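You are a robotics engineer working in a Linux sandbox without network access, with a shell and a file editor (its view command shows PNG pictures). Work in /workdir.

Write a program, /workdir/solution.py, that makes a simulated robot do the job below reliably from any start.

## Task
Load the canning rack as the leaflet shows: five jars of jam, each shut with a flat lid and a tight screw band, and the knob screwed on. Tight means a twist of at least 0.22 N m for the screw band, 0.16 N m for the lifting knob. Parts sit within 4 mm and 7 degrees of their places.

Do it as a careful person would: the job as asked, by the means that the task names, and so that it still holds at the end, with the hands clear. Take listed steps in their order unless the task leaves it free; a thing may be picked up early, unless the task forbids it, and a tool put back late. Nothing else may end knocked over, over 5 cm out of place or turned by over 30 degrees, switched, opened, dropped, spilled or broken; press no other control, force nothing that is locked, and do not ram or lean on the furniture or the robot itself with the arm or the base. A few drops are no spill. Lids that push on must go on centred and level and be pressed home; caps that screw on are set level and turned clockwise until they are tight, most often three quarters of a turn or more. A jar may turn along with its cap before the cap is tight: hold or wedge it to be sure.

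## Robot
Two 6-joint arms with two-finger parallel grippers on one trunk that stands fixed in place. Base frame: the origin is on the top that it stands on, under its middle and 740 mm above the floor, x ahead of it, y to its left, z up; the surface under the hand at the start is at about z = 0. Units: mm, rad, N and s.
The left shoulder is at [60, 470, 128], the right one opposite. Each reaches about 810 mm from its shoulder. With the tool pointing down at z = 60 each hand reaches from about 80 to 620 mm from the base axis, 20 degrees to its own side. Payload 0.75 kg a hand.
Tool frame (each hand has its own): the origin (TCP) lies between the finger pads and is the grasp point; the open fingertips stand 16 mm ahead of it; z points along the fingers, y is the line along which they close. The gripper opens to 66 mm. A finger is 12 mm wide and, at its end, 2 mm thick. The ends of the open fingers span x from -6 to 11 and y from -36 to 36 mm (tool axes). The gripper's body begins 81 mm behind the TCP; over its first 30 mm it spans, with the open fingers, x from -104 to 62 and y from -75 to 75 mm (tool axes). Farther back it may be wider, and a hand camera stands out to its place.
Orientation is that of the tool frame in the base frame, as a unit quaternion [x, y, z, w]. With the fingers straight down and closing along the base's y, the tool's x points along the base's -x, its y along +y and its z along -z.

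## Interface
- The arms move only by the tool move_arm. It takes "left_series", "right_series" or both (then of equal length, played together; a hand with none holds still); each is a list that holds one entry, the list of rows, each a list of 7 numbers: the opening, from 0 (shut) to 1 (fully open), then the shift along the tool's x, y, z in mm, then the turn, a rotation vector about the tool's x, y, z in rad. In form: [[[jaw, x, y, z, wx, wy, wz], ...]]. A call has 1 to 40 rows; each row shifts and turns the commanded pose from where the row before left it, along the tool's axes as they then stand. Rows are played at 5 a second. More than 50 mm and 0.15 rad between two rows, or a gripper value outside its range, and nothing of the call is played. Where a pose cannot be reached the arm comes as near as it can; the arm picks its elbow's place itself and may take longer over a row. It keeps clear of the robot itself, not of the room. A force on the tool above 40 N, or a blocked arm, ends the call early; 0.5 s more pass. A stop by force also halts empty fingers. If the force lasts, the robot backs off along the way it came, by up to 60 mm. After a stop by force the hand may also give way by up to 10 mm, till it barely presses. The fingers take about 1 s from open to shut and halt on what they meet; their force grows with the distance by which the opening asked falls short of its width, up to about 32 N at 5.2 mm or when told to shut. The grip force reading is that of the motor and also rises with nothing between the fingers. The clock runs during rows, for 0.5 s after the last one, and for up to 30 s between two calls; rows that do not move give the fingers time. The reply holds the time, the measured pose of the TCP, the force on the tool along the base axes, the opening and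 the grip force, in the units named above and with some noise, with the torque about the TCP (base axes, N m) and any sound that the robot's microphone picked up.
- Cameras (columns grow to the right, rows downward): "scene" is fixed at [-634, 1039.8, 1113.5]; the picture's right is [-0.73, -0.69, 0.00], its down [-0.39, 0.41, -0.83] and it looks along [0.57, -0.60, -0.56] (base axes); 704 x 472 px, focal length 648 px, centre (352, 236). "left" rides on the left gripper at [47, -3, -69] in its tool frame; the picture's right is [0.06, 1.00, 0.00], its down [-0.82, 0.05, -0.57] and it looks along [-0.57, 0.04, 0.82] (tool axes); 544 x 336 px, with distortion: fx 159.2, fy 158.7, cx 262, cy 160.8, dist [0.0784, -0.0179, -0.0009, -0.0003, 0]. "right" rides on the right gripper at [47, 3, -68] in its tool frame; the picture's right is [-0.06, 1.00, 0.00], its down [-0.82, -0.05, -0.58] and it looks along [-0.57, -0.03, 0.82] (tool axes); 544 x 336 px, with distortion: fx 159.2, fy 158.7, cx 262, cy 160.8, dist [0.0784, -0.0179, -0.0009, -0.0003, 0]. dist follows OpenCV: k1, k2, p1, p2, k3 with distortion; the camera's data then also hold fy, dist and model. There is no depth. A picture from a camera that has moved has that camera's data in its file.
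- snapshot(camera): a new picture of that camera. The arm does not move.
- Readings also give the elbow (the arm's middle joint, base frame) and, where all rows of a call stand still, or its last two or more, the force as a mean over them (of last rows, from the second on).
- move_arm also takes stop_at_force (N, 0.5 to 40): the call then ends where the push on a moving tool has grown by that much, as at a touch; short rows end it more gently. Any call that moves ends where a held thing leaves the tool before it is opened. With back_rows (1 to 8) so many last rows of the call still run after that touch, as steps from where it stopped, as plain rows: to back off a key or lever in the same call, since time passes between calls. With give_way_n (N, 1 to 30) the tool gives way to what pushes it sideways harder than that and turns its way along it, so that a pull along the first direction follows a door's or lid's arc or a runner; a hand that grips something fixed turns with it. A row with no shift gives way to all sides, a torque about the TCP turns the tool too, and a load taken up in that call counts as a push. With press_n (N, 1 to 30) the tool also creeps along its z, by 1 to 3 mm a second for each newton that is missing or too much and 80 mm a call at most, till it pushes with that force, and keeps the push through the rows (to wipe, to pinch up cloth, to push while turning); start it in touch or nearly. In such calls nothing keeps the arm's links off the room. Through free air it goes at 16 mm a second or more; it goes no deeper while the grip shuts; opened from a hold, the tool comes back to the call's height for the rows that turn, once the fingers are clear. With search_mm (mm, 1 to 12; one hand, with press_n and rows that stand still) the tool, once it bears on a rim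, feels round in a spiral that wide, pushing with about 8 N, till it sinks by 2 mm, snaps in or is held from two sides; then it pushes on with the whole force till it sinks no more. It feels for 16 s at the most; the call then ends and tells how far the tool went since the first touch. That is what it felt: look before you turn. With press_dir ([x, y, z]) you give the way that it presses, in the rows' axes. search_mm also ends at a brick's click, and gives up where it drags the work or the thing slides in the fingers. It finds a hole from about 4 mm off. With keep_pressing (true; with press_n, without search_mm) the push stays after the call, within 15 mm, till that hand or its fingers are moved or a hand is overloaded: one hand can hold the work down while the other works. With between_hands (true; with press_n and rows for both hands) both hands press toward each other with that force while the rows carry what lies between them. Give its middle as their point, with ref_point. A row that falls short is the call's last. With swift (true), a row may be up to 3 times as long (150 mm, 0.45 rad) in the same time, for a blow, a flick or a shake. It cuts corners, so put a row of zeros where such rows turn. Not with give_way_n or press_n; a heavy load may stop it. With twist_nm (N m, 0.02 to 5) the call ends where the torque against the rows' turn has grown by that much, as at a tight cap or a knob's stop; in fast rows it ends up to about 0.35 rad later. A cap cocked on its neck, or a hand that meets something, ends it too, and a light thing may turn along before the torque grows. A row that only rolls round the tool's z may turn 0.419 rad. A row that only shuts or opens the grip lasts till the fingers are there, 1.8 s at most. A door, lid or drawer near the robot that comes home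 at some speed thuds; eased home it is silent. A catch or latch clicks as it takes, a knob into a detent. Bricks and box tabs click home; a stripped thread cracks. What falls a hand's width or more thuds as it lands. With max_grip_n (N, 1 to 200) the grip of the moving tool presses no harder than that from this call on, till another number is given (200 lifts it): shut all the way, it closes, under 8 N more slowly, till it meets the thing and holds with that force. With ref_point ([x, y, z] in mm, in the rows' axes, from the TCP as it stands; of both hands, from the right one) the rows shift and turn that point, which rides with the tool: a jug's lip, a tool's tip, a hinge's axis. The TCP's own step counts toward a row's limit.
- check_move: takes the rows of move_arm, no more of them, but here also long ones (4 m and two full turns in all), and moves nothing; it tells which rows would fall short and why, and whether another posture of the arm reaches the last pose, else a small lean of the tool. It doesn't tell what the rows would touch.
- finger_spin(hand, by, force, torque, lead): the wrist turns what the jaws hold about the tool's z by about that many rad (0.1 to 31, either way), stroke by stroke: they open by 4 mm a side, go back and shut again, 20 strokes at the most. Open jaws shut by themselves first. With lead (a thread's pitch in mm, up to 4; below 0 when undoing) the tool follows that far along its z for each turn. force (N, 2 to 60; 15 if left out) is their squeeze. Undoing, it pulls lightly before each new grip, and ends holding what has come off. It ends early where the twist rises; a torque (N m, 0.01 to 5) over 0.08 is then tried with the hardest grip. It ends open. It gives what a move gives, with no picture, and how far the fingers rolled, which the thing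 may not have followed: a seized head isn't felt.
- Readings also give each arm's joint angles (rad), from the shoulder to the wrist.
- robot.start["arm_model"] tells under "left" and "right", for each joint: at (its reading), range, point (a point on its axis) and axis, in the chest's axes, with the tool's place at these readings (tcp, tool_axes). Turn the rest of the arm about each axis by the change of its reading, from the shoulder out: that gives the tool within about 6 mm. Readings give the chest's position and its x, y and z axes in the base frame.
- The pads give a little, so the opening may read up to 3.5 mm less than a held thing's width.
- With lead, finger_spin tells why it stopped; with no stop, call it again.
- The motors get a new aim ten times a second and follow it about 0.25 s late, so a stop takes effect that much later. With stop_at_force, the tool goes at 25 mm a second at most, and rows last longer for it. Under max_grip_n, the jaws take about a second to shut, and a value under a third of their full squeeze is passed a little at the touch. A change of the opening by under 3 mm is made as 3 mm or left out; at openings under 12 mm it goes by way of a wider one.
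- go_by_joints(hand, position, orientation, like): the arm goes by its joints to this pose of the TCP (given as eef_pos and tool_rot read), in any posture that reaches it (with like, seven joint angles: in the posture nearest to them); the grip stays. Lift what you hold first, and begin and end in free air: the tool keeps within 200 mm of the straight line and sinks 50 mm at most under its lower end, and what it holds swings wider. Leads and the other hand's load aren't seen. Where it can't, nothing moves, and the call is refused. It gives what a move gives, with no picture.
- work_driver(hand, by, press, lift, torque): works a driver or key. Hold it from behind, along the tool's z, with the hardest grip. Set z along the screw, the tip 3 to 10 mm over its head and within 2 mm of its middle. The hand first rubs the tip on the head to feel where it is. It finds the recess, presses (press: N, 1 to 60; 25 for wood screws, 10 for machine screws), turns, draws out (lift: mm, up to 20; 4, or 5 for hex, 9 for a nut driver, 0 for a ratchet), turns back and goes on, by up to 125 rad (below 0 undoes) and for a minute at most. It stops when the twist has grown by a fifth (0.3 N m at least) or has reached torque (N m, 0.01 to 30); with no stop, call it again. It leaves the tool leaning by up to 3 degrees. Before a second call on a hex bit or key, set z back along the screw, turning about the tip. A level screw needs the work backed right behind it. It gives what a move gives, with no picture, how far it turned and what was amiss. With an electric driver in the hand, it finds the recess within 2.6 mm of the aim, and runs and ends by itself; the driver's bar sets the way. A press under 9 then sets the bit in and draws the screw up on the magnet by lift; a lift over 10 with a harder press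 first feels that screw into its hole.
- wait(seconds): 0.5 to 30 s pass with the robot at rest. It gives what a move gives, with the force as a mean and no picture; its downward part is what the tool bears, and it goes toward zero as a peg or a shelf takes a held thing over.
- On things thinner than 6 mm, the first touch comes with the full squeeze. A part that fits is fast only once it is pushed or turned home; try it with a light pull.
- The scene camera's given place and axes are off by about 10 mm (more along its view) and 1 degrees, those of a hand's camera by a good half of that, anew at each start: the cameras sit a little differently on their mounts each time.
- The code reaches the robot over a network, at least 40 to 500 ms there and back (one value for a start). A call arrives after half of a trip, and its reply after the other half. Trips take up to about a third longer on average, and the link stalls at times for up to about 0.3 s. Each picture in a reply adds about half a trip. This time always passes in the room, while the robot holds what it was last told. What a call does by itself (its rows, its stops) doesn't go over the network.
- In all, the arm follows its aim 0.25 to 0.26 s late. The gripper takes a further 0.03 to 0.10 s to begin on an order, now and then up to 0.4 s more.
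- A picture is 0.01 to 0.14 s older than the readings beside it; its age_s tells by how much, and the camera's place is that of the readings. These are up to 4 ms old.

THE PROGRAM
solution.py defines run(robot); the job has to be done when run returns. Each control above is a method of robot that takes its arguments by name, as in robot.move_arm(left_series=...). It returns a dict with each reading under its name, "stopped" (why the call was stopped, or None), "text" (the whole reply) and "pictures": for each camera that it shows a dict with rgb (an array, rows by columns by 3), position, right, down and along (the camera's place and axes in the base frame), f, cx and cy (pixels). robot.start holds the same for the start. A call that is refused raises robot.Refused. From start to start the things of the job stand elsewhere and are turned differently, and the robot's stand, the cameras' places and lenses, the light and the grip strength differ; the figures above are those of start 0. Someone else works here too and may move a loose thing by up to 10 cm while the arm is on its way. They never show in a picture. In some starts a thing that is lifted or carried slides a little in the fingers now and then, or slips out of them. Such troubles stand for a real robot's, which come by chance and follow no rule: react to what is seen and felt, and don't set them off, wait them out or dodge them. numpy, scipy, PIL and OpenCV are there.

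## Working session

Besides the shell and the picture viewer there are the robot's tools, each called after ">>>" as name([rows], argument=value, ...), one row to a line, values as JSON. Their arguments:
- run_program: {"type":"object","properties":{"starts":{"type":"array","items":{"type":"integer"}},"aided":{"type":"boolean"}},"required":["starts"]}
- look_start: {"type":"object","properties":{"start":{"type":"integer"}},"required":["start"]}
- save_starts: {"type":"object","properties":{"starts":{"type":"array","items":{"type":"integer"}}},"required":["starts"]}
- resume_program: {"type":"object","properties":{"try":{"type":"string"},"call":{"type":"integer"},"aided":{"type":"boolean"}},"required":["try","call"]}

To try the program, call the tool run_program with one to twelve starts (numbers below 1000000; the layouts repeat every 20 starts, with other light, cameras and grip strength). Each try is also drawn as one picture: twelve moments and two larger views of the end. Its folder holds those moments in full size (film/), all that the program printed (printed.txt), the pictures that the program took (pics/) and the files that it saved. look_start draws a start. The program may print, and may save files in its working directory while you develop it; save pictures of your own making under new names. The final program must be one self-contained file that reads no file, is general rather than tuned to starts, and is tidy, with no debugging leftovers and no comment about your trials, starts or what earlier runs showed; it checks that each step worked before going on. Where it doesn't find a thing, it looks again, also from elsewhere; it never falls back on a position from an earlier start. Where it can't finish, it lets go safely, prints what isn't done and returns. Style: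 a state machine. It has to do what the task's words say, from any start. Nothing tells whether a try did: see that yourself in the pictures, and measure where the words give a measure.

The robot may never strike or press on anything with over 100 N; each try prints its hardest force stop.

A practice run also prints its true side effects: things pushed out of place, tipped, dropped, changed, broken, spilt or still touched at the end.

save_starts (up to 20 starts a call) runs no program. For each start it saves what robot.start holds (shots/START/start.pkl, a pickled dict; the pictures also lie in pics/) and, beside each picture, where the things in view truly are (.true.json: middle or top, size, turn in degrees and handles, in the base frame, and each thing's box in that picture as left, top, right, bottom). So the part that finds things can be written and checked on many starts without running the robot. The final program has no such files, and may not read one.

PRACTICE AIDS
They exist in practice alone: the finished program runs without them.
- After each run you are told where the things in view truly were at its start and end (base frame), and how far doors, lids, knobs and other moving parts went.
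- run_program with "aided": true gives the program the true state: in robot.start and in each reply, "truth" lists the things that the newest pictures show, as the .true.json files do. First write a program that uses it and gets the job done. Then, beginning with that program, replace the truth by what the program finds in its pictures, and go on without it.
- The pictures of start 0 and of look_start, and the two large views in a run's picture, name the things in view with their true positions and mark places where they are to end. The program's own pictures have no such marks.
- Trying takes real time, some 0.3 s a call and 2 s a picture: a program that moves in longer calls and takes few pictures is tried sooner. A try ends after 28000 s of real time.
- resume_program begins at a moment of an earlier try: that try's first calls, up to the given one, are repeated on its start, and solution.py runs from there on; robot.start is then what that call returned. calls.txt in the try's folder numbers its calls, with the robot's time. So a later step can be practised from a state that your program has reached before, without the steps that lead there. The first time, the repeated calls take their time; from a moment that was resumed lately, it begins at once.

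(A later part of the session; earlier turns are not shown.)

```bash
cd /workdir && cat dev/p6_job.py
```

```text
# ---------------------------------------------------------------- the job

SLOT_RADIUS, RING_TOP, POST_TOP, POST_WIDTH = 70.0, 31.0, 100.0, 11.0
THREAD_LEAD, BAND_TRAVEL = 4.0, 5.0
KNOB_THREAD = 12 * np.pi  # the turn that takes the knob down the post
BAND_TWIST, KNOB_TWIST = 0.52, 0.3  # N m as read, well over what the job asks, since the readings hold friction
TIP = np.array([2.6, 0.0, 16.0])
CLEAR = 145.0
MOST_TRIES = 8
EMPTY, JARRED, LIDDED, STARTED, SEATED, TIGHT = range(6)

# Its arm; how far below its top the fingertips go; the grip in N; how far its top rests above the rim
# (or the post's tip) that takes it; the length of the fit; and how far past its rest the hand aims.
Handling = namedtuple("Handling", "side depth grip rest entry beyond")
HANDLING = {JAR: Handling("right", 30.0, 200, 0.0, 25.0, 2.0), LID: Handling("left", 4.5, 12, 2.5, 3.0, -1.5),
            BAND: Handling("left", 11.0, 200, 9.5, 9.0, 1.5), KNOB: Handling("right", 15.0, 200, 23.5, 3.0, 2.0)}
STRETCH = {"left": ((70, 20), (640, 580)), "right": ((40, -540), (640, -60))}
OUTLOOKS = {"left": [(230, 150, 0), (370, 170, 0), (370, 330, 0), (230, 330, 0), (380, 450, 0), (240, 240, -1.5), (300, 400, 1.4)],
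            "right": [(180, -250, 0), (340, -280, 0), (420, -330, 0), (260, -400, 0), (330, -180, 0), (200, -280, 1.8), (340, -380, -1.2)]}
PARK = {"left": (290, 370, 215), "right": (290, -370, 215)}
WORK_SPOT, FRONT_RING = np.array([208.0, -36.0]), -0.41
NUDGES = [(0, 0), (0, 0), (1.5, 0), (-1.5, 0), (0, 1.5), (0, -1.5)]


def holding_jar(jar, way):
    """The tool's pose that pinches a jar's body, coming in low from the side that way points to."""
    return reaching(hand_axes(way + np.pi, np.pi / 2 - 0.42), [2.6, 0, 11], [*jar[:2, 3], 44])


def turning_band(jar, way):
    """The tool's pose that pinches a jar's band, leaning away from the hand that holds the jar."""
    return reaching(hand_axes(way + 0.08, 0.47), [2.6, 0, 13], [*jar[:2, 3], 69])


class Slot:
    """A wire ring of the rack, or its post: how far it is loaded and screwed, and where each arm has seen its rim."""

    def __init__(self, place):
        self.place, self.stage, self.rims, self.turned = place, EMPTY, {}, 0.0


class Job:
    """The state machine: each state is a method that returns the next one."""

    def __init__(self, robot):
        self.hands = {side: Hand(robot, side) for side in ("left", "right")}
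        self.left, self.right = self.hands.values()
        self.slots = [Slot(SLOT_RADIUS * level(np.pi / 2 + i * 2 * np.pi / 5) + JAR.top * UP) for i in range(5)]
        self.post = Slot(POST_TOP * UP)
        self.loose = {kind: [] for kind in HANDLING}
        self.taken = {kind: [] for kind in HANDLING}
        self.mishaps = []
        self.rack = self.kind = self.slot = self.thing = None
        self.resume = self.fit_cameras
        self.tries = Counter()

    @property
    def troubles(self):
        return Trouble, self.left.robot.Refused, np.linalg.LinAlgError

    # ---- where things are

    @property
    def hand(self):
        return self.hands[HANDLING[self.kind].side]

    @property
    def seat(self):
        """The pose that the thing of the present step is to have."""
        return raised(self.rim(self.slot, self.hand), HANDLING[self.kind].rest)

    def other(self, hand):
        return self.left if hand is self.right else self.right

    def rim(self, slot, hand):
        """The pose of the rim of the slot's jar, or of the post's tip, as this hand knows it."""
        return slot.rims.get(hand.side, slot.rims.get("right", frame(origin=apply(self.rack, slot.place))))

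    def note(self, kind, view):
        """Updates the list of loose things of a kind from a view."""
        found = [f for f in find_things(kind, view, *STRETCH[HANDLING[kind].side]) if apart(f[0], self.rack) > PLATE_RADIUS]
        for pose, quality in found:
            quality -= np.linalg.norm(view.eye - pose[:3, 3]) / 1500
            near = [t for t in self.loose[kind] if apart(t[0], pose) < 0.8 * kind.width]
            if all(quality > q for _, q in near):
                self.forget(kind, pose)
                self.loose[kind].append((pose, quality))
        return [pose for pose, _ in found]

    def forget(self, kind, pose):
        self.loose[kind] = [t for t in self.loose[kind] if apart(t[0], pose) >= 0.8 * kind.width]

    def see_rack(self, view):
        """The rack's pose in a view, or None."""
        rack, count = track_rack(view, self.rack, (4, 4, 1.5, 0.006, 0.006, 0.03))
        spots = len(dark_spots(view, (-65, -65), (65, 65), rack))
        print('    rack', count, spots, difference(rack, self.rack))  #dbg
        if count >= max(15, 0.6 * spots):
            return rack
        return search_rack(view, self.rack[:2, 3] - 110, self.rack[:2, 3] + 110)

    def follow_rack(self, view, exact):
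        """Takes over where a view shows the rack: exactly, or only if it was moved. Tells whether it shows."""
        rack = self.see_rack(view)
        if rack is None:
            return False
        rack = frame(rot(UP * heading_of(rack[:3, 0])), rack[:3, 3] * [1, 1, 0])
        moved = max(np.linalg.norm(apply(rack, s.place) - apply(self.rack, s.place)) for s in self.slots) > 6
        if moved:
            print('    RACK MOVED', difference(rack, self.rack))  #dbg
            for slot in self.slots:
                slot.rims = {side: rack @ inv(self.rack) @ rim for side, rim in slot.rims.items()}
        if moved or exact:
            self.rack = rack
        return True

    def jar_shows(self, hand, view):
        """Tells whether a view shows one of the rack's jars where it is known to be."""
        for slot in self.slots:
            if slot.stage > EMPTY:
                kind = (JAR, LID, BAND)[min(slot.stage, STARTED) - 1]
                top = raised(self.rim(slot, hand), HANDLING[kind].rest - BAND_TRAVEL * (slot.stage > STARTED))
                seen, quality = fit_thing(kind, [view], top, [1.5, 1.5, 1, 0.01, 0.01])
                if quality > 0.6 and apart(seen, top) < 3.5:
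                    return True
        return False

    # ---- how the hands get there

    def clearance(self, pose, width, own):
        """How far the gripper at this pose keeps from all but the thing at own."""
        posts = [(0, 0, 52, 70), (0, 0, 40, 900), (*self.rack[:2, 3], PLATE_RADIUS + 3, PLATE_TOP)]
        posts += [(*hand.shoulder[:2], 100, 195) for hand in self.hands.values()]
        others = [(self.rim(self.post, self.right), 6, 0) if self.post.stage == EMPTY else (self.rim(self.post, self.right), 16, 22)]
        others += [(self.rim(s, self.right), 33, RING_TOP - JAR.top) for s in self.slots]
        others += [(self.rim(s, self.right), 29, 9.5 if s.stage == STARTED else 4.5) for s in self.slots if s.stage > EMPTY]
        others += [(p, kind.width / 2, 2) for kind, things in self.loose.items() for p, _ in things]
        others += [(p, 16, -3) for p in self.taken[LID]]  # the stands of the lids
        posts += [(*p[:2, 3], radius, p[2, 3] + more) for p, radius, more in others if apart(p, own) > 25]
        points, posts = apply(pose, gripper_points(width)), np.array(posts)
        gaps = np.maximum(np.linalg.norm(points[:, None, :2] - posts[:, :2], axis=2) - posts[:, 2], points[:, 2:] - posts[:, 3])
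        behind = max(own[0, 3] + 45, 405) + 0.4 * points[:, 2] - points[:, 0]  # the leaflet leans behind the things
        body = points[(points - pose[:3, 3]) @ pose[:3, 2] < -50]
        return min(gaps.min(), behind.min(), body[:, 2].min() - MAT_TOP)

    def best_heading(self, hand, pose_at, own, least=60.0):
        """The heading near the arm's own bearing at which the tool's pose is best reached and clear, or None; and its cost."""
        bearing, best = hand.bearing(own[:3, 3]), None
        for turn in sorted(np.arange(-3.0, 3.01, 0.2), key=abs):
            if 3 * abs(turn) >= least:
                break
            pose = pose_at(bearing + turn)
            cost = 3 * abs(turn) + 0.5 * max(0.0, np.linalg.norm(hand.wrist(raised(pose, 25))) - 562)
            cost += 10 * sum(apart(pose, p) < 15 and np.linalg.norm(difference(pose, p)[3:]) < 0.25 for p in self.mishaps)
            if cost < least and hand.posture(pose) is not None and hand.posture(raised(pose, 25)) is not None:
                gap = self.clearance(pose, FULL_OPENING, own)
                cost += 2 * max(0.0, 12 - gap)
                if gap > 0 and cost < least:
                    best, least = bearing + turn, cost
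        return best, least

    def best_lean(self, hand, kind, *tops):
        """The lean with which the hand best takes or sets a thing at all these poses, and its heading at the first."""
        best, least = None, 100.0
        for lean in (0.0,) if kind is KNOB else sorted(np.arange(-0.56, 0.57, 0.08).round(2), key=abs):
            cost, headings = 15 * abs(lean), []
            for top in tops:
                heading, more = self.best_heading(hand, lambda a: self.grasp(kind, top, a, lean), top, least - cost)
                cost, headings = cost + more, headings + [heading]
            if None not in headings:
                best, least = (lean, headings[0]), cost
        if best is None:
            raise Trouble(f"the {hand.side} arm can't reach the {kind.name} at {np.round(tops[0][:3, 3])}")
        return best

    def free_sweep(self, hand, own, longest):
        """The first heading and the angle of the longest clockwise stroke that the upright hand can make there."""
        headings = hand.bearing(own[:3, 3]) + np.arange(2.8, -2.81, -0.2)
        poses = [frame(hand_axes(a), own[:3, 3]) for a in headings]
        free = [hand.posture(pose) is not None and self.clearance(pose, FULL_OPENING, own) > 5 for pose in poses]
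        strokes = [(i, n) for n in range(round(longest / 0.2), 4, -1) for i in sorted(range(len(free) - n), key=lambda i: abs(i + n / 2 - 14))
                   if all(free[i:i + n + 1])]
        if not strokes:
            raise Trouble(f"the {hand.side} hand has no room to turn at {np.round(own[:2, 3])}")
        return headings[strokes[0][0]], 0.2 * strokes[0][1]

    def best_hands(self, jar):
        """The hand that holds a jar and the side that it comes from, with the most room for both hands."""
        outward, options = heading_of(jar[:3, 3] - self.rack[:3, 3]), []
        for holder, sign in ((self.left, 1), (self.right, -1)):
            for way in sign * np.arange(0.4, 2.7, 0.1):
                if abs(wrap(way - outward)) > 1.0:
                    continue
                hold, turn, turner = holding_jar(jar, way), turning_band(jar, way), self.other(holder)
                back = shifted(hold, 25 * level(way))
                postures = [holder.posture(pose, -1) for pose in (hold, back, raised(back, 110))]
                if any(q is None or q[4] > -0.2 for q in postures) or any(turner.posture(raised(turn, up)) is None for up in (0, 65)):
                    continue
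                gaps = [self.clearance(pose, FULL_OPENING, jar) for pose in (hold, back, turn)]
                options.append((np.minimum(gaps, 18).min() + 0.05 * np.minimum(gaps, 25).sum() - 3 * abs(abs(way) - 1.5), holder.side, way))
        if not options or max(options)[0] < -1:
            raise Trouble("the hands have no room at a jar")
        print('    hands', max(options))  #dbg
        return self.hands[max(options)[1]], max(options)[2]

    @staticmethod
    def grasp(kind, thing, heading, lean):
        """The tool's pose that takes the thing."""
        axes = swing(UP, thing[:3, 2]) @ hand_axes(heading, lean)
        return reaching(axes, TIP * [0.3, 1, 1] if kind is KNOB else TIP, thing[:3, 3] - HANDLING[kind].depth * thing[:3, 2])

    @staticmethod
    def setting(hand, seat, heading):
        """The tool's pose that puts what it holds at the seat."""
        axes = hand_axes(heading)
        return reaching(swing(axes @ hand.held[:3, 2], seat[:3, 2]) @ axes, hand.held[:3, 3], seat[:3, 3])

    def park(self, hand):
        pose = frame(hand_axes(0), PARK[hand.side])
        if hand.q[4] < 0:
            hand.swing_to(hand.posture(pose))
        elif apart(hand.pose, pose) > 20:
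            hand.fly(pose, CLEAR)

    def withdraw(self, hand):
        """Opens the hand and takes it out, back along its fingers and then up."""
        if hand.pose[2, 3] < CLEAR - 12:
            hand.let_go()
            if hand.q[4] < 0:
                back = shifted(hand.pose, -25 * unit(hand.pose[:3, 2] * [1, 1, 0]))
                hand.move(back, raised(back, 155 - back[2, 3]))
            else:
                hand.move(shifted(hand.pose, -22 * hand.pose[:3, 2]), hand.above(hand.pose, CLEAR), step=[12, 30])

    def views_of(self, hand, top, lean, heading):
        """Views of a place in the rack: from where the hand is if that is above it, and then from several sides."""
        if apart(hand.pose, top) < 25 and hand.pose[2, 3] < top[2, 3] + 85:
            yield hand.look()
        for turn, height in ((0, 45), (0.5, 60), (-0.5, 60)):
            pose = hand.within_reach(frame(hand_axes(heading + turn, lean), top[:3, 3] + height * UP))
            if pose is not None and self.clearance(pose, FULL_OPENING, top) > 3:
                hand.fly(pose, CLEAR)
                yield hand.look()

    def look_at(self, hand, kind, top, lean, heading, spread):
        """Measures a thing in the rack from above; None if it doesn't show."""
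        for view in self.views_of(hand, top, lean, heading):
            seen, quality = fit_thing(kind, [view], top, spread)
            print('    look', kind.name, seen[:3, 3].round(1), difference(seen, top)[:5], '%.2f %.2f' % (quality, face_share(kind, view, seen)))  #dbg
            if is_there(kind, view, seen, quality):
                return seen
            self.follow_rack(view, False)
        return None

    def set_down(self, hand, seat, heading, entry, beyond):
        """Lowers what the hand holds toward the seat; gives the height that is left."""
        foot = apply(hand.held, -hand.kind.height * UP)
        left = hand.lower(self.setting(hand, seat, heading), foot, entry, beyond)
        if not hand.holds():
            raise Trouble(f"the {hand.kind.name} slipped out of the fingers")
        return left

    @staticmethod
    def thread_takes(hand, sweep):
        """Turns the knob onto the post and tries it with a light pull; if it comes off, the hand turns back."""
        was = hand.pose  #dbg
        hand.play(hand.bear(4) + hand.roll(sweep))
        low = hand.pose[2, 3]
        hand.play(hand.bear(-6) + hand.still(2))
        print('    thread', low - was[2, 3], hand.pose[:3, 3] - was[:3, 3], hand.twist, hand.width)  #dbg
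        if not hand.holds():
            raise Trouble("the knob slipped out of the fingers")
        if hand.pose[2, 3] - low < 2.5:
            return True
        hand.play(hand.roll(-sweep))
        return False

    # ---- states: getting ready

    def fit_cameras(self):
< truncated lines 282-477 >
... > 0), key=lambda g: -g[0])

    def stand_up(self):
        """Turns a fallen knob a quarter turn up, on the jars' mat; where the hand has no room to lean, it lays it there first."""
        hand, knob = self.right, self.thing
        spot = np.r_[np.mean([pose[:2, 3] for pose in self.taken[JAR]], 0), MAT_TOP]
        tilt = angle(knob[:3, 2], UP)
        for leans, goal in (((0.72, 0.8, 0.9), 0 if tilt < 2.2 else LYING), ((0,), tilt)):
            seats = [resting_knob(spot, goal, way) for way in np.arange(0, 6, 0.5)]
            seat = max(seats, key=lambda s: sum(room for room, _ in self.knob_grasps(s, (0.8, 0.9))))
            for _, pose in self.knob_grasps(knob, leans):
                hand.held = inv(pose) @ knob
                heading = self.best_heading(hand, lambda a: self.setting(hand, seat, a), seat)[0]
                if heading is not None:
                    print('    stand', goal, pose[:3, 2], seat[:3, 2], spot, heading)  #dbg
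                    return self.turn_knob(pose, seat, heading)
        raise Trouble("the fallen knob can't be reached")

    def turn_knob(self, pose, seat, heading):
        hand, knob = self.right, self.thing
        back = shifted(pose, -35 * pose[:3, 2])
        hand.fly(back, CLEAR)
        hand.settle_at(pose, within=1.5, step=10)
        hand.take(KNOB, knob, HANDLING[KNOB].grip)
        hand.fly(raised(self.setting(hand, seat, heading), 25), CLEAR)
        self.set_down(hand, seat, heading, 4, 2)
        self.withdraw(hand)
        self.loose[KNOB] = [(frame(origin=[*seat[:2, 3], KNOB.top]), 1.0)]
        return self.find

    def pick(self):
        """Measures the thing from close by, takes it and lifts it."""
        kind, hand, how = self.kind, self.hand, HANDLING[self.kind]
        self.forget(kind, self.thing)
        lean, heading = self.best_lean(hand, kind, self.thing, self.seat)
        for _ in range(3):
            guess = self.thing
            hand.move(hand.above(shifted(self.grasp(kind, guess, heading, lean), (how.depth + 28) * guess[:3, 2] * [1, 1, 0]), guess[2, 3] + 44))
            view = hand.look()
            self.thing, quality = fit_standing(kind, view, guess, 2.5, 0.07)
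            print('    near', self.thing[:3, 3].round(1), self.thing[:3, 2], '%.2f %.2f' % (quality, face_share(kind, view, self.thing)), lean)  #dbg
            if not is_there(kind, view, self.thing, quality):
                self.note(kind, view)
                raise Trouble(f"the {kind.name} isn't where it was seen")
            if angle(self.thing[:3, 2], UP) < 0.085:
                self.thing = upright(self.thing)
            if apart(self.thing, guess) < 4 and angle(self.thing[:3, 2], guess[:3, 2]) < 0.08:
                break
        pose, axis = self.grasp(kind, self.thing, heading, lean), self.thing[:3, 2]
        if how.depth > 15:
            hand.move(shifted(pose, (how.depth + 8) * axis), settle=0)
        hand.line_up(pose, TIP, 2.0, axis)
        hand.inch(TIP, apply(pose, TIP))
        print('    at', apply(hand.pose, TIP) - apply(pose, TIP), difference(hand.pose, pose)[3:])  #dbg
        hand.take(kind, self.thing, how.grip)
        if apart(self.thing, self.rack) > PLATE_RADIUS:
            self.taken[kind].append(self.thing)
        hand.move(shifted(pose, 15 * axis), hand.above(pose, pose[2, 3] + 50), step=[10, 25])
        hand.check_hold(hand.look())
        return self.place

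    def place(self):
        """Carries the thing to its place and sets it in."""
        kind, hand, slot, how = self.kind, self.hand, self.slot, HANDLING[self.kind]
        for _ in range(3):
            seat = self.seat
            heading = self.best_heading(hand, lambda a: self.setting(hand, seat, a), seat)[0]
            if heading is None:
                raise Trouble(f"the {kind.name}'s place can't be reached")
            if kind is KNOB:
                heading, sweep = self.free_sweep(hand, seat, 5.2)
            hand.fly(hand.above(self.setting(hand, seat, heading), hand.carry_height), hand.carry_height)
            self.resume = self.plan if kind is KNOB else self.inspect
            view = hand.look()
            hand.check_hold(view)
            if not self.follow_rack(view, hand is self.right) and not self.jar_shows(hand, view):
                raise Trouble("the rack doesn't show")
            if apart(self.seat, seat) < 8:
                break
        for nudge in NUDGES:
            left = self.set_down(hand, shifted(self.seat, [*nudge, 0]), heading, how.entry, how.beyond)
            if kind is KNOB and left < 4.0 and self.thread_takes(hand, sweep):
                slot.stage, slot.turned = STARTED, sweep
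                self.withdraw(hand)
                return self.plan
            if kind is not KNOB and left < 4.0 - how.beyond:
                self.withdraw(hand)
                return self.inspect
            hand.move(raised(hand.pose, how.entry + 18 - left), step=10)
            hand.check_hold(hand.look())
        raise Trouble(f"the {kind.name} doesn't go into its place")

    def inspect(self):
        """Checks that the thing sits in its place; one that sits badly is taken again."""
        kind, hand, slot, seat = self.kind, self.hand, self.slot, self.seat
        self.resume = self.inspect
        for view in self.views_of(hand, seat, *self.best_lean(hand, kind, seat)):
            seen, quality = fit_thing(kind, [view], seat, [2.5, 2.5, 0.5, 0.01, 0.01] if kind is LID else [2.5, 2.5, 2.5, 0.05, 0.05])
            face = face_share(kind, view, seen)
            print('    placed', seen[:3, 3].round(1), difference(seen, seat)[:5], '%.2f %.2f' % (quality, face), 'jam %.3f' % share_of(view, "jam", seat, [14, 17, 19, 21]))  #dbg
            if kind is LID:
                sits = face > 0.7 and (quality < 0.7 or apart(seen, seat) < 3.5) and share_of(view, "jam", seat, [14, 17, 19, 21]) < 0.02
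            else:
                sits = face > 0.3 and quality > 0.6 and np.linalg.norm(difference(seen, seat) * [1, 1, 1, 40, 40, 0]) < 5.0
            if sits:
                if kind is JAR:
                    slot.rims["right"] = frame(origin=[*seen[:2, 3], JAR.top])
                slot.stage += 1
                return self.plan
            self.thing, quality = fit_thing(kind, [view], seat, [6, 6, 4, 0.15, 0.15])
            print('    badly', self.thing[:3, 3].round(1), difference(self.thing, seat)[:5], '%.2f %.2f' % (quality, face_share(kind, view, self.thing)))  #dbg
            if quality > 0.7 and face_share(kind, view, self.thing) > 0.5 and np.linalg.norm(difference(self.thing, seat) * [1, 1, 1, 40, 40, 0]) > 4.5:
                return self.pick
        return self.plan

    # ---- states: screwing

    def run_down(self):
        """Turns a band down its thread until the jar turns along."""
        hand, slot = self.right, self.slot
        self.park(self.left)
        guess = raised(self.rim(slot, hand), HANDLING[BAND].rest)
        heading, sweep = self.free_sweep(hand, guess, 3.4)
        top = self.look_at(hand, BAND, guess, 0, heading, [2.5, 2.5, 2.5, 0.03, 0.03])
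        if top is None:
            raise Trouble("a band doesn't show")
        print('    sweep', heading - hand.bearing(top[:3, 3]), sweep)  #dbg
        strokes = int(np.ceil(9.4 / sweep))
        for stroke in range(strokes):
            sunk = min(BAND_TRAVEL, stroke * sweep * THREAD_LEAD / (2 * np.pi))
            hand.settle_at(frame(hand_axes(heading), [*top[:2, 3], guess[2, 3] + 8 - sunk]), within=1.5, step=12)
            hand.grip(BAND.width)
            was = hand.pose  #dbg
            turned = hand.play(hand.bear(9) + hand.roll(sweep))
            print('    stroke', turned, hand.width, '%.2f' % hand.twist, hand.pose[:3, 3] - was[:3, 3])  #dbg
            hand.let_go()
            if not turned:
                raise Trouble("the hand was stopped while it turned a band")
            if stroke < strokes - 1:
                hand.play(hand.roll(-sweep))
        hand.move(raised(hand.pose, 36), step=15)
        seen, quality = fit_thing(BAND, [hand.look()], raised(top, -BAND_TRAVEL), [2.5, 2.5, 2.5, 0.03, 0.03])
        print('    after', seen[:3, 3].round(1), difference(seen, top)[:5], '%.2f' % quality)  #dbg
        if quality > 0.6:
            change = (seen[:3, 3] - slot.rims.get("right", seen)[:3, 3]) * [1, 1, 0]
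            slot.rims = {side: shifted(rim, change) for side, rim in slot.rims.items()}
        hand.rise(CLEAR)
        if quality > 0.6 and seen[2, 3] > guess[2, 3] - 0.4 * BAND_TRAVEL:
            raise Trouble("a band didn't go down its thread")
        slot.stage = SEATED
        return self.plan

    def tighten(self):
        """One hand holds the jar while the other twists its band tight."""
        slot = self.slot
        holder, way = self.best_hands(self.rim(slot, self.right))
        turner = self.other(holder)
        self.park(turner)
        if holder.q[4] > 0:
            self.park(holder)
        hold = holding_jar(self.rim(slot, holder), way)
        back = shifted(hold, 25 * level(way))
        holder.jaw = turner.jaw = 1.0
        holder.swing_to(holder.posture(raised(back, 110), -1))
        holder.move(raised(back, 15))
        holder.settle_at(back, within=1.5)
        holder.look()  #dbg
        holder.move(hold, step=10)
        print('    holder', difference(holder.pose, hold))  #dbg
        holder.grip(JAR.width)
        holder.play(holder.bear(0))
        print('    holder', holder.width, difference(holder.pose, hold))  #dbg
        guess = raised(self.rim(slot, turner), HANDLING[BAND].rest - BAND_TRAVEL)
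        turner.fly(raised(turning_band(guess, way), 65), CLEAR)
        top, quality = fit_thing(BAND, [turner.look()], guess, [2.5, 2.5, 1.5, 0.02, 0.02])
        print('    band', difference(top, guess)[:5], '%.2f' % quality)  #dbg
        pose = turning_band(top if quality > 0.55 else guess, way)
        turner.move(raised(pose, 18))
        turner.settle_at(pose, within=1.5, step=8)
        turner.grip(BAND.width)
        slot.stage = TIGHT if turner.wring(BAND_TWIST, 0.025) else STARTED
        self.withdraw(turner)
        self.park(turner)
        self.withdraw(holder)
        if slot.stage != TIGHT:
            raise Trouble("a band didn't come tight")
        return self.plan

    def screw_knob(self):
        """Turns the knob down the post with a soft grip that slips before the thread can strip, then twists it tight."""
        hand, tight = self.right, False
        self.park(self.left)
        heading, sweep = self.free_sweep(hand, self.seat, 5.2)
        for view in self.views_of(hand, self.seat, 0, heading):
            view.hide(self.seat, KNOB.width / 2 + 2, KNOB.height)
            if self.follow_rack(view, True):
                break
        else:
            raise Trouble("the rack doesn't show")
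        pose = frame(hand_axes(heading), self.seat[:3, 3] - 5 * UP)
        hand.travel(raised(pose, 40))
        for _ in range(9):
            hand.settle_at(pose, within=1.5, step=12)
            hand.grip(KNOB.width, 16)
            was = hand.pose  #dbg
            start = hand.q[5]
            free = hand.play(hand.roll(sweep), twist_nm=0.13) and hand.twist < 0.13
            print('    stroke', free, hand.width, '%.2f' % hand.twist, hand.q[5], hand.pose[:3, 3] - was[:3, 3], hand.reply['stopped'])  #dbg
            self.post.turned += hand.roll_sign * (hand.q[5] - start)
            if not free:
                hand.grip(KNOB.width)
                hand.play(hand.bear(12))  # the push keeps the rack from turning along
                tight = hand.wring(KNOB_TWIST, 0.014)
            hand.let_go()
            if tight:
                break
            hand.play(hand.roll(hand.roll_sign * (start - hand.q[5])))
        hand.move(raised(hand.pose, 30), hand.above(hand.pose, CLEAR + 20), step=[15, 30])
        print('    knob', self.post.turned, tight)  #dbg
        if not tight or self.post.turned < 0.75 * KNOB_THREAD:
            raise Trouble("the knob isn't down and tight")
        self.post.stage = TIGHT
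        return self.plan

    # ---- states: the end

    def finish(self):
        """Takes the hands clear."""
        for hand in sorted(self.hands.values(), key=lambda h: h.q[4] < 0):
            self.park(hand)
        print("Done: five jars are shut tight in the rack, and the knob is screwed on.")

    def recover(self):
        """Gets both hands free after a step that did not work; what they hold goes back where it came from."""
        for hand in sorted(self.hands.values(), key=lambda h: h.q[4] < 0):
            hand.play(hand.still(1))
            self.mishaps.append(hand.pose)
            if hand.kind is not None and apart(self.thing, self.rack) > PLATE_RADIUS:
                self.forget(hand.kind, self.thing)
                self.loose[hand.kind].append((self.thing, 1.0))
            if hand.holds():
                heading = self.best_heading(hand, lambda a: self.setting(hand, self.thing, a), self.thing)[0]
                if heading is None:
                    heading = hand.bearing(self.thing[:3, 3])
                hand.fly(hand.above(self.setting(hand, self.thing, heading), hand.carry_height), hand.carry_height)
                self.set_down(hand, self.thing, heading, 8, HANDLING[hand.kind].beyond)
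            self.withdraw(hand)
            hand.jaw, hand.kind = 1.0, None
            if hand.q[4] < 0:
                self.park(self.other(hand))
                self.park(hand)
        return self.resume

    def give_up(self):
        """Lets go, takes the hands clear and prints what isn't done."""
        for hand in sorted(self.hands.values(), key=lambda h: h.q[4] < 0):
            for step in (self.withdraw, Hand.let_go, self.park):
                try:
                    step(hand)
                except self.troubles as trouble:
                    print(f"give_up: {trouble}")
        for stage, what in ((JARRED, "jars aren't in the rack"), (LIDDED, "lids aren't on"), (STARTED, "bands aren't on"), (TIGHT, "bands aren't tight")):
            count = sum(slot.stage < stage for slot in self.slots)
            if count:
                print(f"Not done: {count} of the 5 {what}.")
        if self.post.stage < TIGHT:
            print("Not done: the knob isn't screwed tight.")

    def step(self, state):
        """Runs a state and gives the next. A state that keeps coming up with nothing gained ends the job."""
        progress = (state.__name__, self.resume.__name__ if self.slot is None else sum(s.stage for s in self.slots + [self.post]))
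        self.tries[progress] += 1
        if self.tries[progress] > MOST_TRIES:
            return self.give_up
        try:
            return state()
        except self.troubles as trouble:
            print(f"{state.__name__}: {trouble}")
            print('    TROUBLE')  #dbg
            return self.recover


def run(robot):
    job = Job(robot)
    state = job.fit_cameras
    while state is not None:
        state = job.step(state)
```

```bash
cd /workdir && sed -n 280,480p dev/p6_job.py
```

```text
    def fit_cameras(self):
        """Finds where each camera sits on its hand."""
        for hand in (self.right, self.left):
            views = [hand.look()]
            for width in (40, 20, 55, 30):
                hand.set_jaw(width)
                views.append(hand.look())
                mount = find_mount(views[-3:], hand.nominal) if len(views) >= 3 else None
                if mount is not None:
                    break
            hand.set_jaw(FULL_OPENING)
            if mount is None:
                raise Trouble(f"the {hand.side} camera doesn't show its fingers")
            hand.mount = mount
        self.resume = self.fit_arms
        return self.resume

    def fit_arms(self):
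        """Finds the errors of the joint readings, by looking at the rack from several sides with each hand."""
        sightings = []
        for hand in (self.left, self.right):
            self.park(self.other(hand))
            place, count = None, 0
            if sightings:
                place = (self.left.forward(sightings[-1][1])[0] @ sightings[-1][2])[:3, 3]
            for turn, back, height, lean in ((0, 130, 230, 0.15), (0.7, 70, 170, 0.3), (-0.7, 70, 170, 0.3), (0, 30, 200, 0.4),
                                             (0, 150, 150, 0), (0.4, 110, 240, 0.2), (-0.4, 110, 240, 0.2), (0, 190, 260, 0.3)):
                aim = np.array([330.0, -40, 0]) if place is None else place
                heading = hand.bearing(aim) + turn
                pose = hand.within_reach(frame(hand_axes(heading, lean), aim * [1, 1, 0] - back * level(heading) + height * UP))
                if pose is None or np.hypot(*pose[:2, 3]) < 190 or count >= 5:
                    continue
                hand.fly(pose, CLEAR)
                view = hand.look()
                rack = search_rack(view, (120, -220), (540, 140))
                if rack is not None and track_rack(view, rack)[1] >= 70:
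                    sightings.append((hand, hand.q.copy(), inv(view.tool) @ rack))
                    place, count = rack[:3, 3], count + 1
            if count < 3:
                raise Trouble(f"the {hand.side} hand doesn't see the rack")
        self.rack, agreeing = find_offsets([self.left, self.right], sightings)
        print("    offsets", np.degrees([self.left.offsets, self.right.offsets]).ravel(), len(sightings), self.rack[:3, 3])  #dbg
        if len(agreeing) < len(sightings) - 1 or min(map(agreeing.count, self.hands.values())) < 3:
            self.left.offsets, self.right.offsets = np.zeros((2, 6))
            raise Trouble("the sightings of the rack don't agree")
        self.resume = self.fetch_rack
        return self.resume

    def rack_spot(self, views):
        """The bare place on the table that lies nearest to where both arms work best."""
        bare = False
        for view in views:
            wood, seen, points = view.plan(view.colours["wood"], (40, -260), (540, 180), 0.0, 2.0)
            bare = bare | (seen & (wood > 0.5))
        bare |= np.linalg.norm(points[..., :2] - self.rack[:2, 3], axis=2) < PLATE_RADIUS + 6
        bare = ndimage.binary_closing(np.pad(bare, 2, "edge"), iterations=2)[2:-2, 2:-2]
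        room = 2.0 * ndimage.distance_transform_edt(np.pad(bare, 1))[1:-1, 1:-1]
        off = np.linalg.norm((points[..., :2] - WORK_SPOT) * [1.5, 1], axis=2)
        cost = off + 1.5 * np.maximum(114 - room, 0) + 30 * np.maximum(PLATE_RADIUS + 4 - room, 0)
        best = np.unravel_index(np.argmin(cost), cost.shape)
        print("    spot", points[best], room[best])  #dbg
        if room[best] < PLATE_RADIUS or off[best] > 70:
            raise Trouble("there is no bare place for the rack")
        return points[best]

    def fetch_rack(self):
        """Carries the empty rack by its post to where both arms reach all of it."""
        hand, views = self.right, []
        for x, y, heading in ((200, -40, 1.3), (200, -160, 0.9), (190, -100, 0)):
            hand.fly(frame(hand_axes(heading), (x, y, 250)), CLEAR)
            views.append(hand.look())
            self.note(JAR, views[-1])
        self.follow_rack(views[-1], True)
        spot = self.rack_spot(views)
        heading = hand.bearing(self.rack[:3, 3])

        def hold(lean):
            return reaching(hand_axes(heading, lean), TIP, apply(self.rack, 62 * UP))

        lean = next((v for v in (0, 0.1, 0.2, 0.3, 0.4) if hand.posture(raised(hold(v), 35)) is not None), 0.4)
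        hand.jaw = 45 / FULL_OPENING
        hand.fly(hand.above(shifted(hold(lean), -25 * level(heading)), CLEAR), CLEAR)
        before = self.rack
        if not self.follow_rack(hand.look(), True) or apart(self.rack, before) > 15:
            raise Trouble("the rack isn't where it was")
        hand.move(raised(hold(lean), 25), hold(lean), step=20)
        hand.settle_at(hold(lean), within=1.2)
        hand.grip(POST_WIDTH)
        taken = hand.pose
        turn = min((wrap(FRONT_RING - heading_of(self.rack[:3, :3] @ s.place)) for s in self.slots), key=abs)
        goal = nudged(self.rack, np.r_[spot - self.rack[:3, 3], 0, 0, turn])
        put = goal @ inv(self.rack) @ taken
        hand.settle_at(raised(taken, 22), within=4)
        hand.move(raised(put, 22), step=15)
        hand.settle_at(raised(put, 10), within=2)
        hand.move(raised(put, -1), step=4, free=False)
        print('    down', difference(hand.pose, put), turn)  #dbg
        self.rack = hand.pose @ inv(taken) @ self.rack
        self.withdraw(hand)
        hand.move(shifted(hand.pose, -40 * level(heading) + 25 * UP))
        if not self.follow_rack(hand.look(), True) or np.linalg.norm(difference(self.rack, goal) * [1, 1, 0, 0, 0, 100]) > 12:
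            raise Trouble("the rack isn't where it was to go")
        self.resume = self.plan
        return self.resume

    # ---- states: loading

    def plan(self):
        """Picks the next step, in the leaflet's order."""
        self.resume = self.plan
        stage = min(slot.stage for slot in self.slots)
        if stage == TIGHT:
            self.kind, self.slot = KNOB, self.post
            if self.post.stage > EMPTY:
                return self.finish if self.post.stage == TIGHT else self.screw_knob
        else:
            self.kind = (JAR, LID, BAND)[min(stage, LIDDED)]
            shoulder = self.hand.shoulder
            self.slot = max((s for s in self.slots if s.stage == stage), key=lambda s: np.linalg.norm(apply(self.rack, s.place) - shoulder))
            if stage >= STARTED:
                return self.run_down if stage == STARTED else self.tighten
        self.park(self.other(self.hand))
        if self.kind is LID and "left" not in self.slot.rims:
            return self.sight_rims
        return self.find

    def sight_rims(self):
        """Measures the rims of the open jars with the hand that will shut them."""
        hand = self.left
        for slot in self.slots:
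            if "left" not in slot.rims:
                guess = self.rim(slot, hand)
                seen = self.look_at(hand, JAR, guess, *self.best_lean(hand, LID, guess), [2.5, 2.5, 1.5, 0.01, 0.01])
                if seen is None:
                    raise Trouble("a jar's rim doesn't show")
                slot.rims["left"] = upright(seen)
        return self.plan

    def find(self):
        """Finds a loose thing of the kind and looks at it from above."""
        kind, hand = self.kind, self.hand
        hand.jaw = 1.0
        outlooks, tried = list(OUTLOOKS[hand.side]), []
        for _ in range(25):
            guesses = [t for t in self.loose[kind] if sum(apart(t[0], pose) < 20 for pose in tried) < 2]
            if not guesses:
                if not outlooks:
                    break
                x, y, heading = outlooks.pop(0)
                hand.fly(frame(hand_axes(heading), (x, y, 230)), CLEAR)
                view = hand.look()
                for other in HANDLING:
                    if HANDLING[other].side == hand.side:
                        self.note(other, view)
                continue
            guess = max(guesses, key=lambda t: (t[1] >= 1, min(t[1], 0.7) - apart(t[0], self.rack) / 3000))[0]
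            self.forget(kind, guess)
            tried.append(guess)
            try:
                lean, heading = self.best_lean(hand, kind, guess, self.seat)
            except Trouble:
                continue
            print('    guess', guess[:3, 3], guess[:3, 2], lean, heading)  #dbg
            for turn in (0, 0.8):
                hand.fly(hand.above(frame(hand_axes(heading + turn, lean), guess[:3, 3]), max(CLEAR, guess[2, 3] + 95)), CLEAR)
                near = [pose for pose in self.note(kind, hand.look()) if apart(pose, guess) < 25]
                if near:
                    self.thing = near[0]
                    return self.examine_knob if kind is KNOB else self.pick
        raise Trouble(f"no loose {kind.name} is to be seen within reach")

    def examine_knob(self):
        """Looks at the knob from several sides to tell which way up it rests."""
        hand, middle, views = self.right, self.thing[:3, 3] - 7 * UP, []
        self.forget(KNOB, self.thing)
        for turn in (-1.1, 1.1, 0):
            heading = hand.bearing(middle) + turn
            pose = hand.within_reach(frame(hand_axes(heading), middle - 30 * abs(turn) * level(heading) + 55 * UP))
            if pose is not None and self.clearance(pose, FULL_OPENING, self.thing) > 3:
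                hand.travel(pose)
                views.append(hand.look())
        self.thing, quality = fit_knob(views, middle)
        print('    knob', self.thing[:3, 3], self.thing[:3, 2], '%.2f' % quality, len(views))  #dbg
        if quality < 0.55:
            raise Trouble("the knob isn't where it was seen")
        return self.pick if self.thing[2, 2] > 0.85 else self.stand_up

    def knob_grasps(self, knob, leans):
        """The tool's poses that take a fallen knob by its head, leaning toward its stem: (room, pose), the roomiest first."""
        hand, head, grasps = self.right, apply(knob, -7 * UP), []
        way = heading_of(knob[:3, 2]) if knob[2, 2] > -0.85 else hand.bearing(head) + np.pi / 2
        for lean, side in product(leans, (1, -1)):
            pose = reaching(hand_axes(way + np.pi * (side > 0), side * lean), [2.6, 0, 10], head)
            postures = [hand.posture(p) for p in (pose, shifted(pose, -35 * pose[:3, 2]))]
            if all(q is not None and q[4] > 0.3 for q in postures):
                grasps.append((self.clearance(pose, FULL_OPENING, knob), pose))
        return sorted((g for g in grasps if g[0] > 0), key=lambda g: -g[0])

    def stand_up(self):
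        """Turns a fallen knob a quarter turn up, on the jars' mat; where the hand has no room to lean, it lays it there first."""
```

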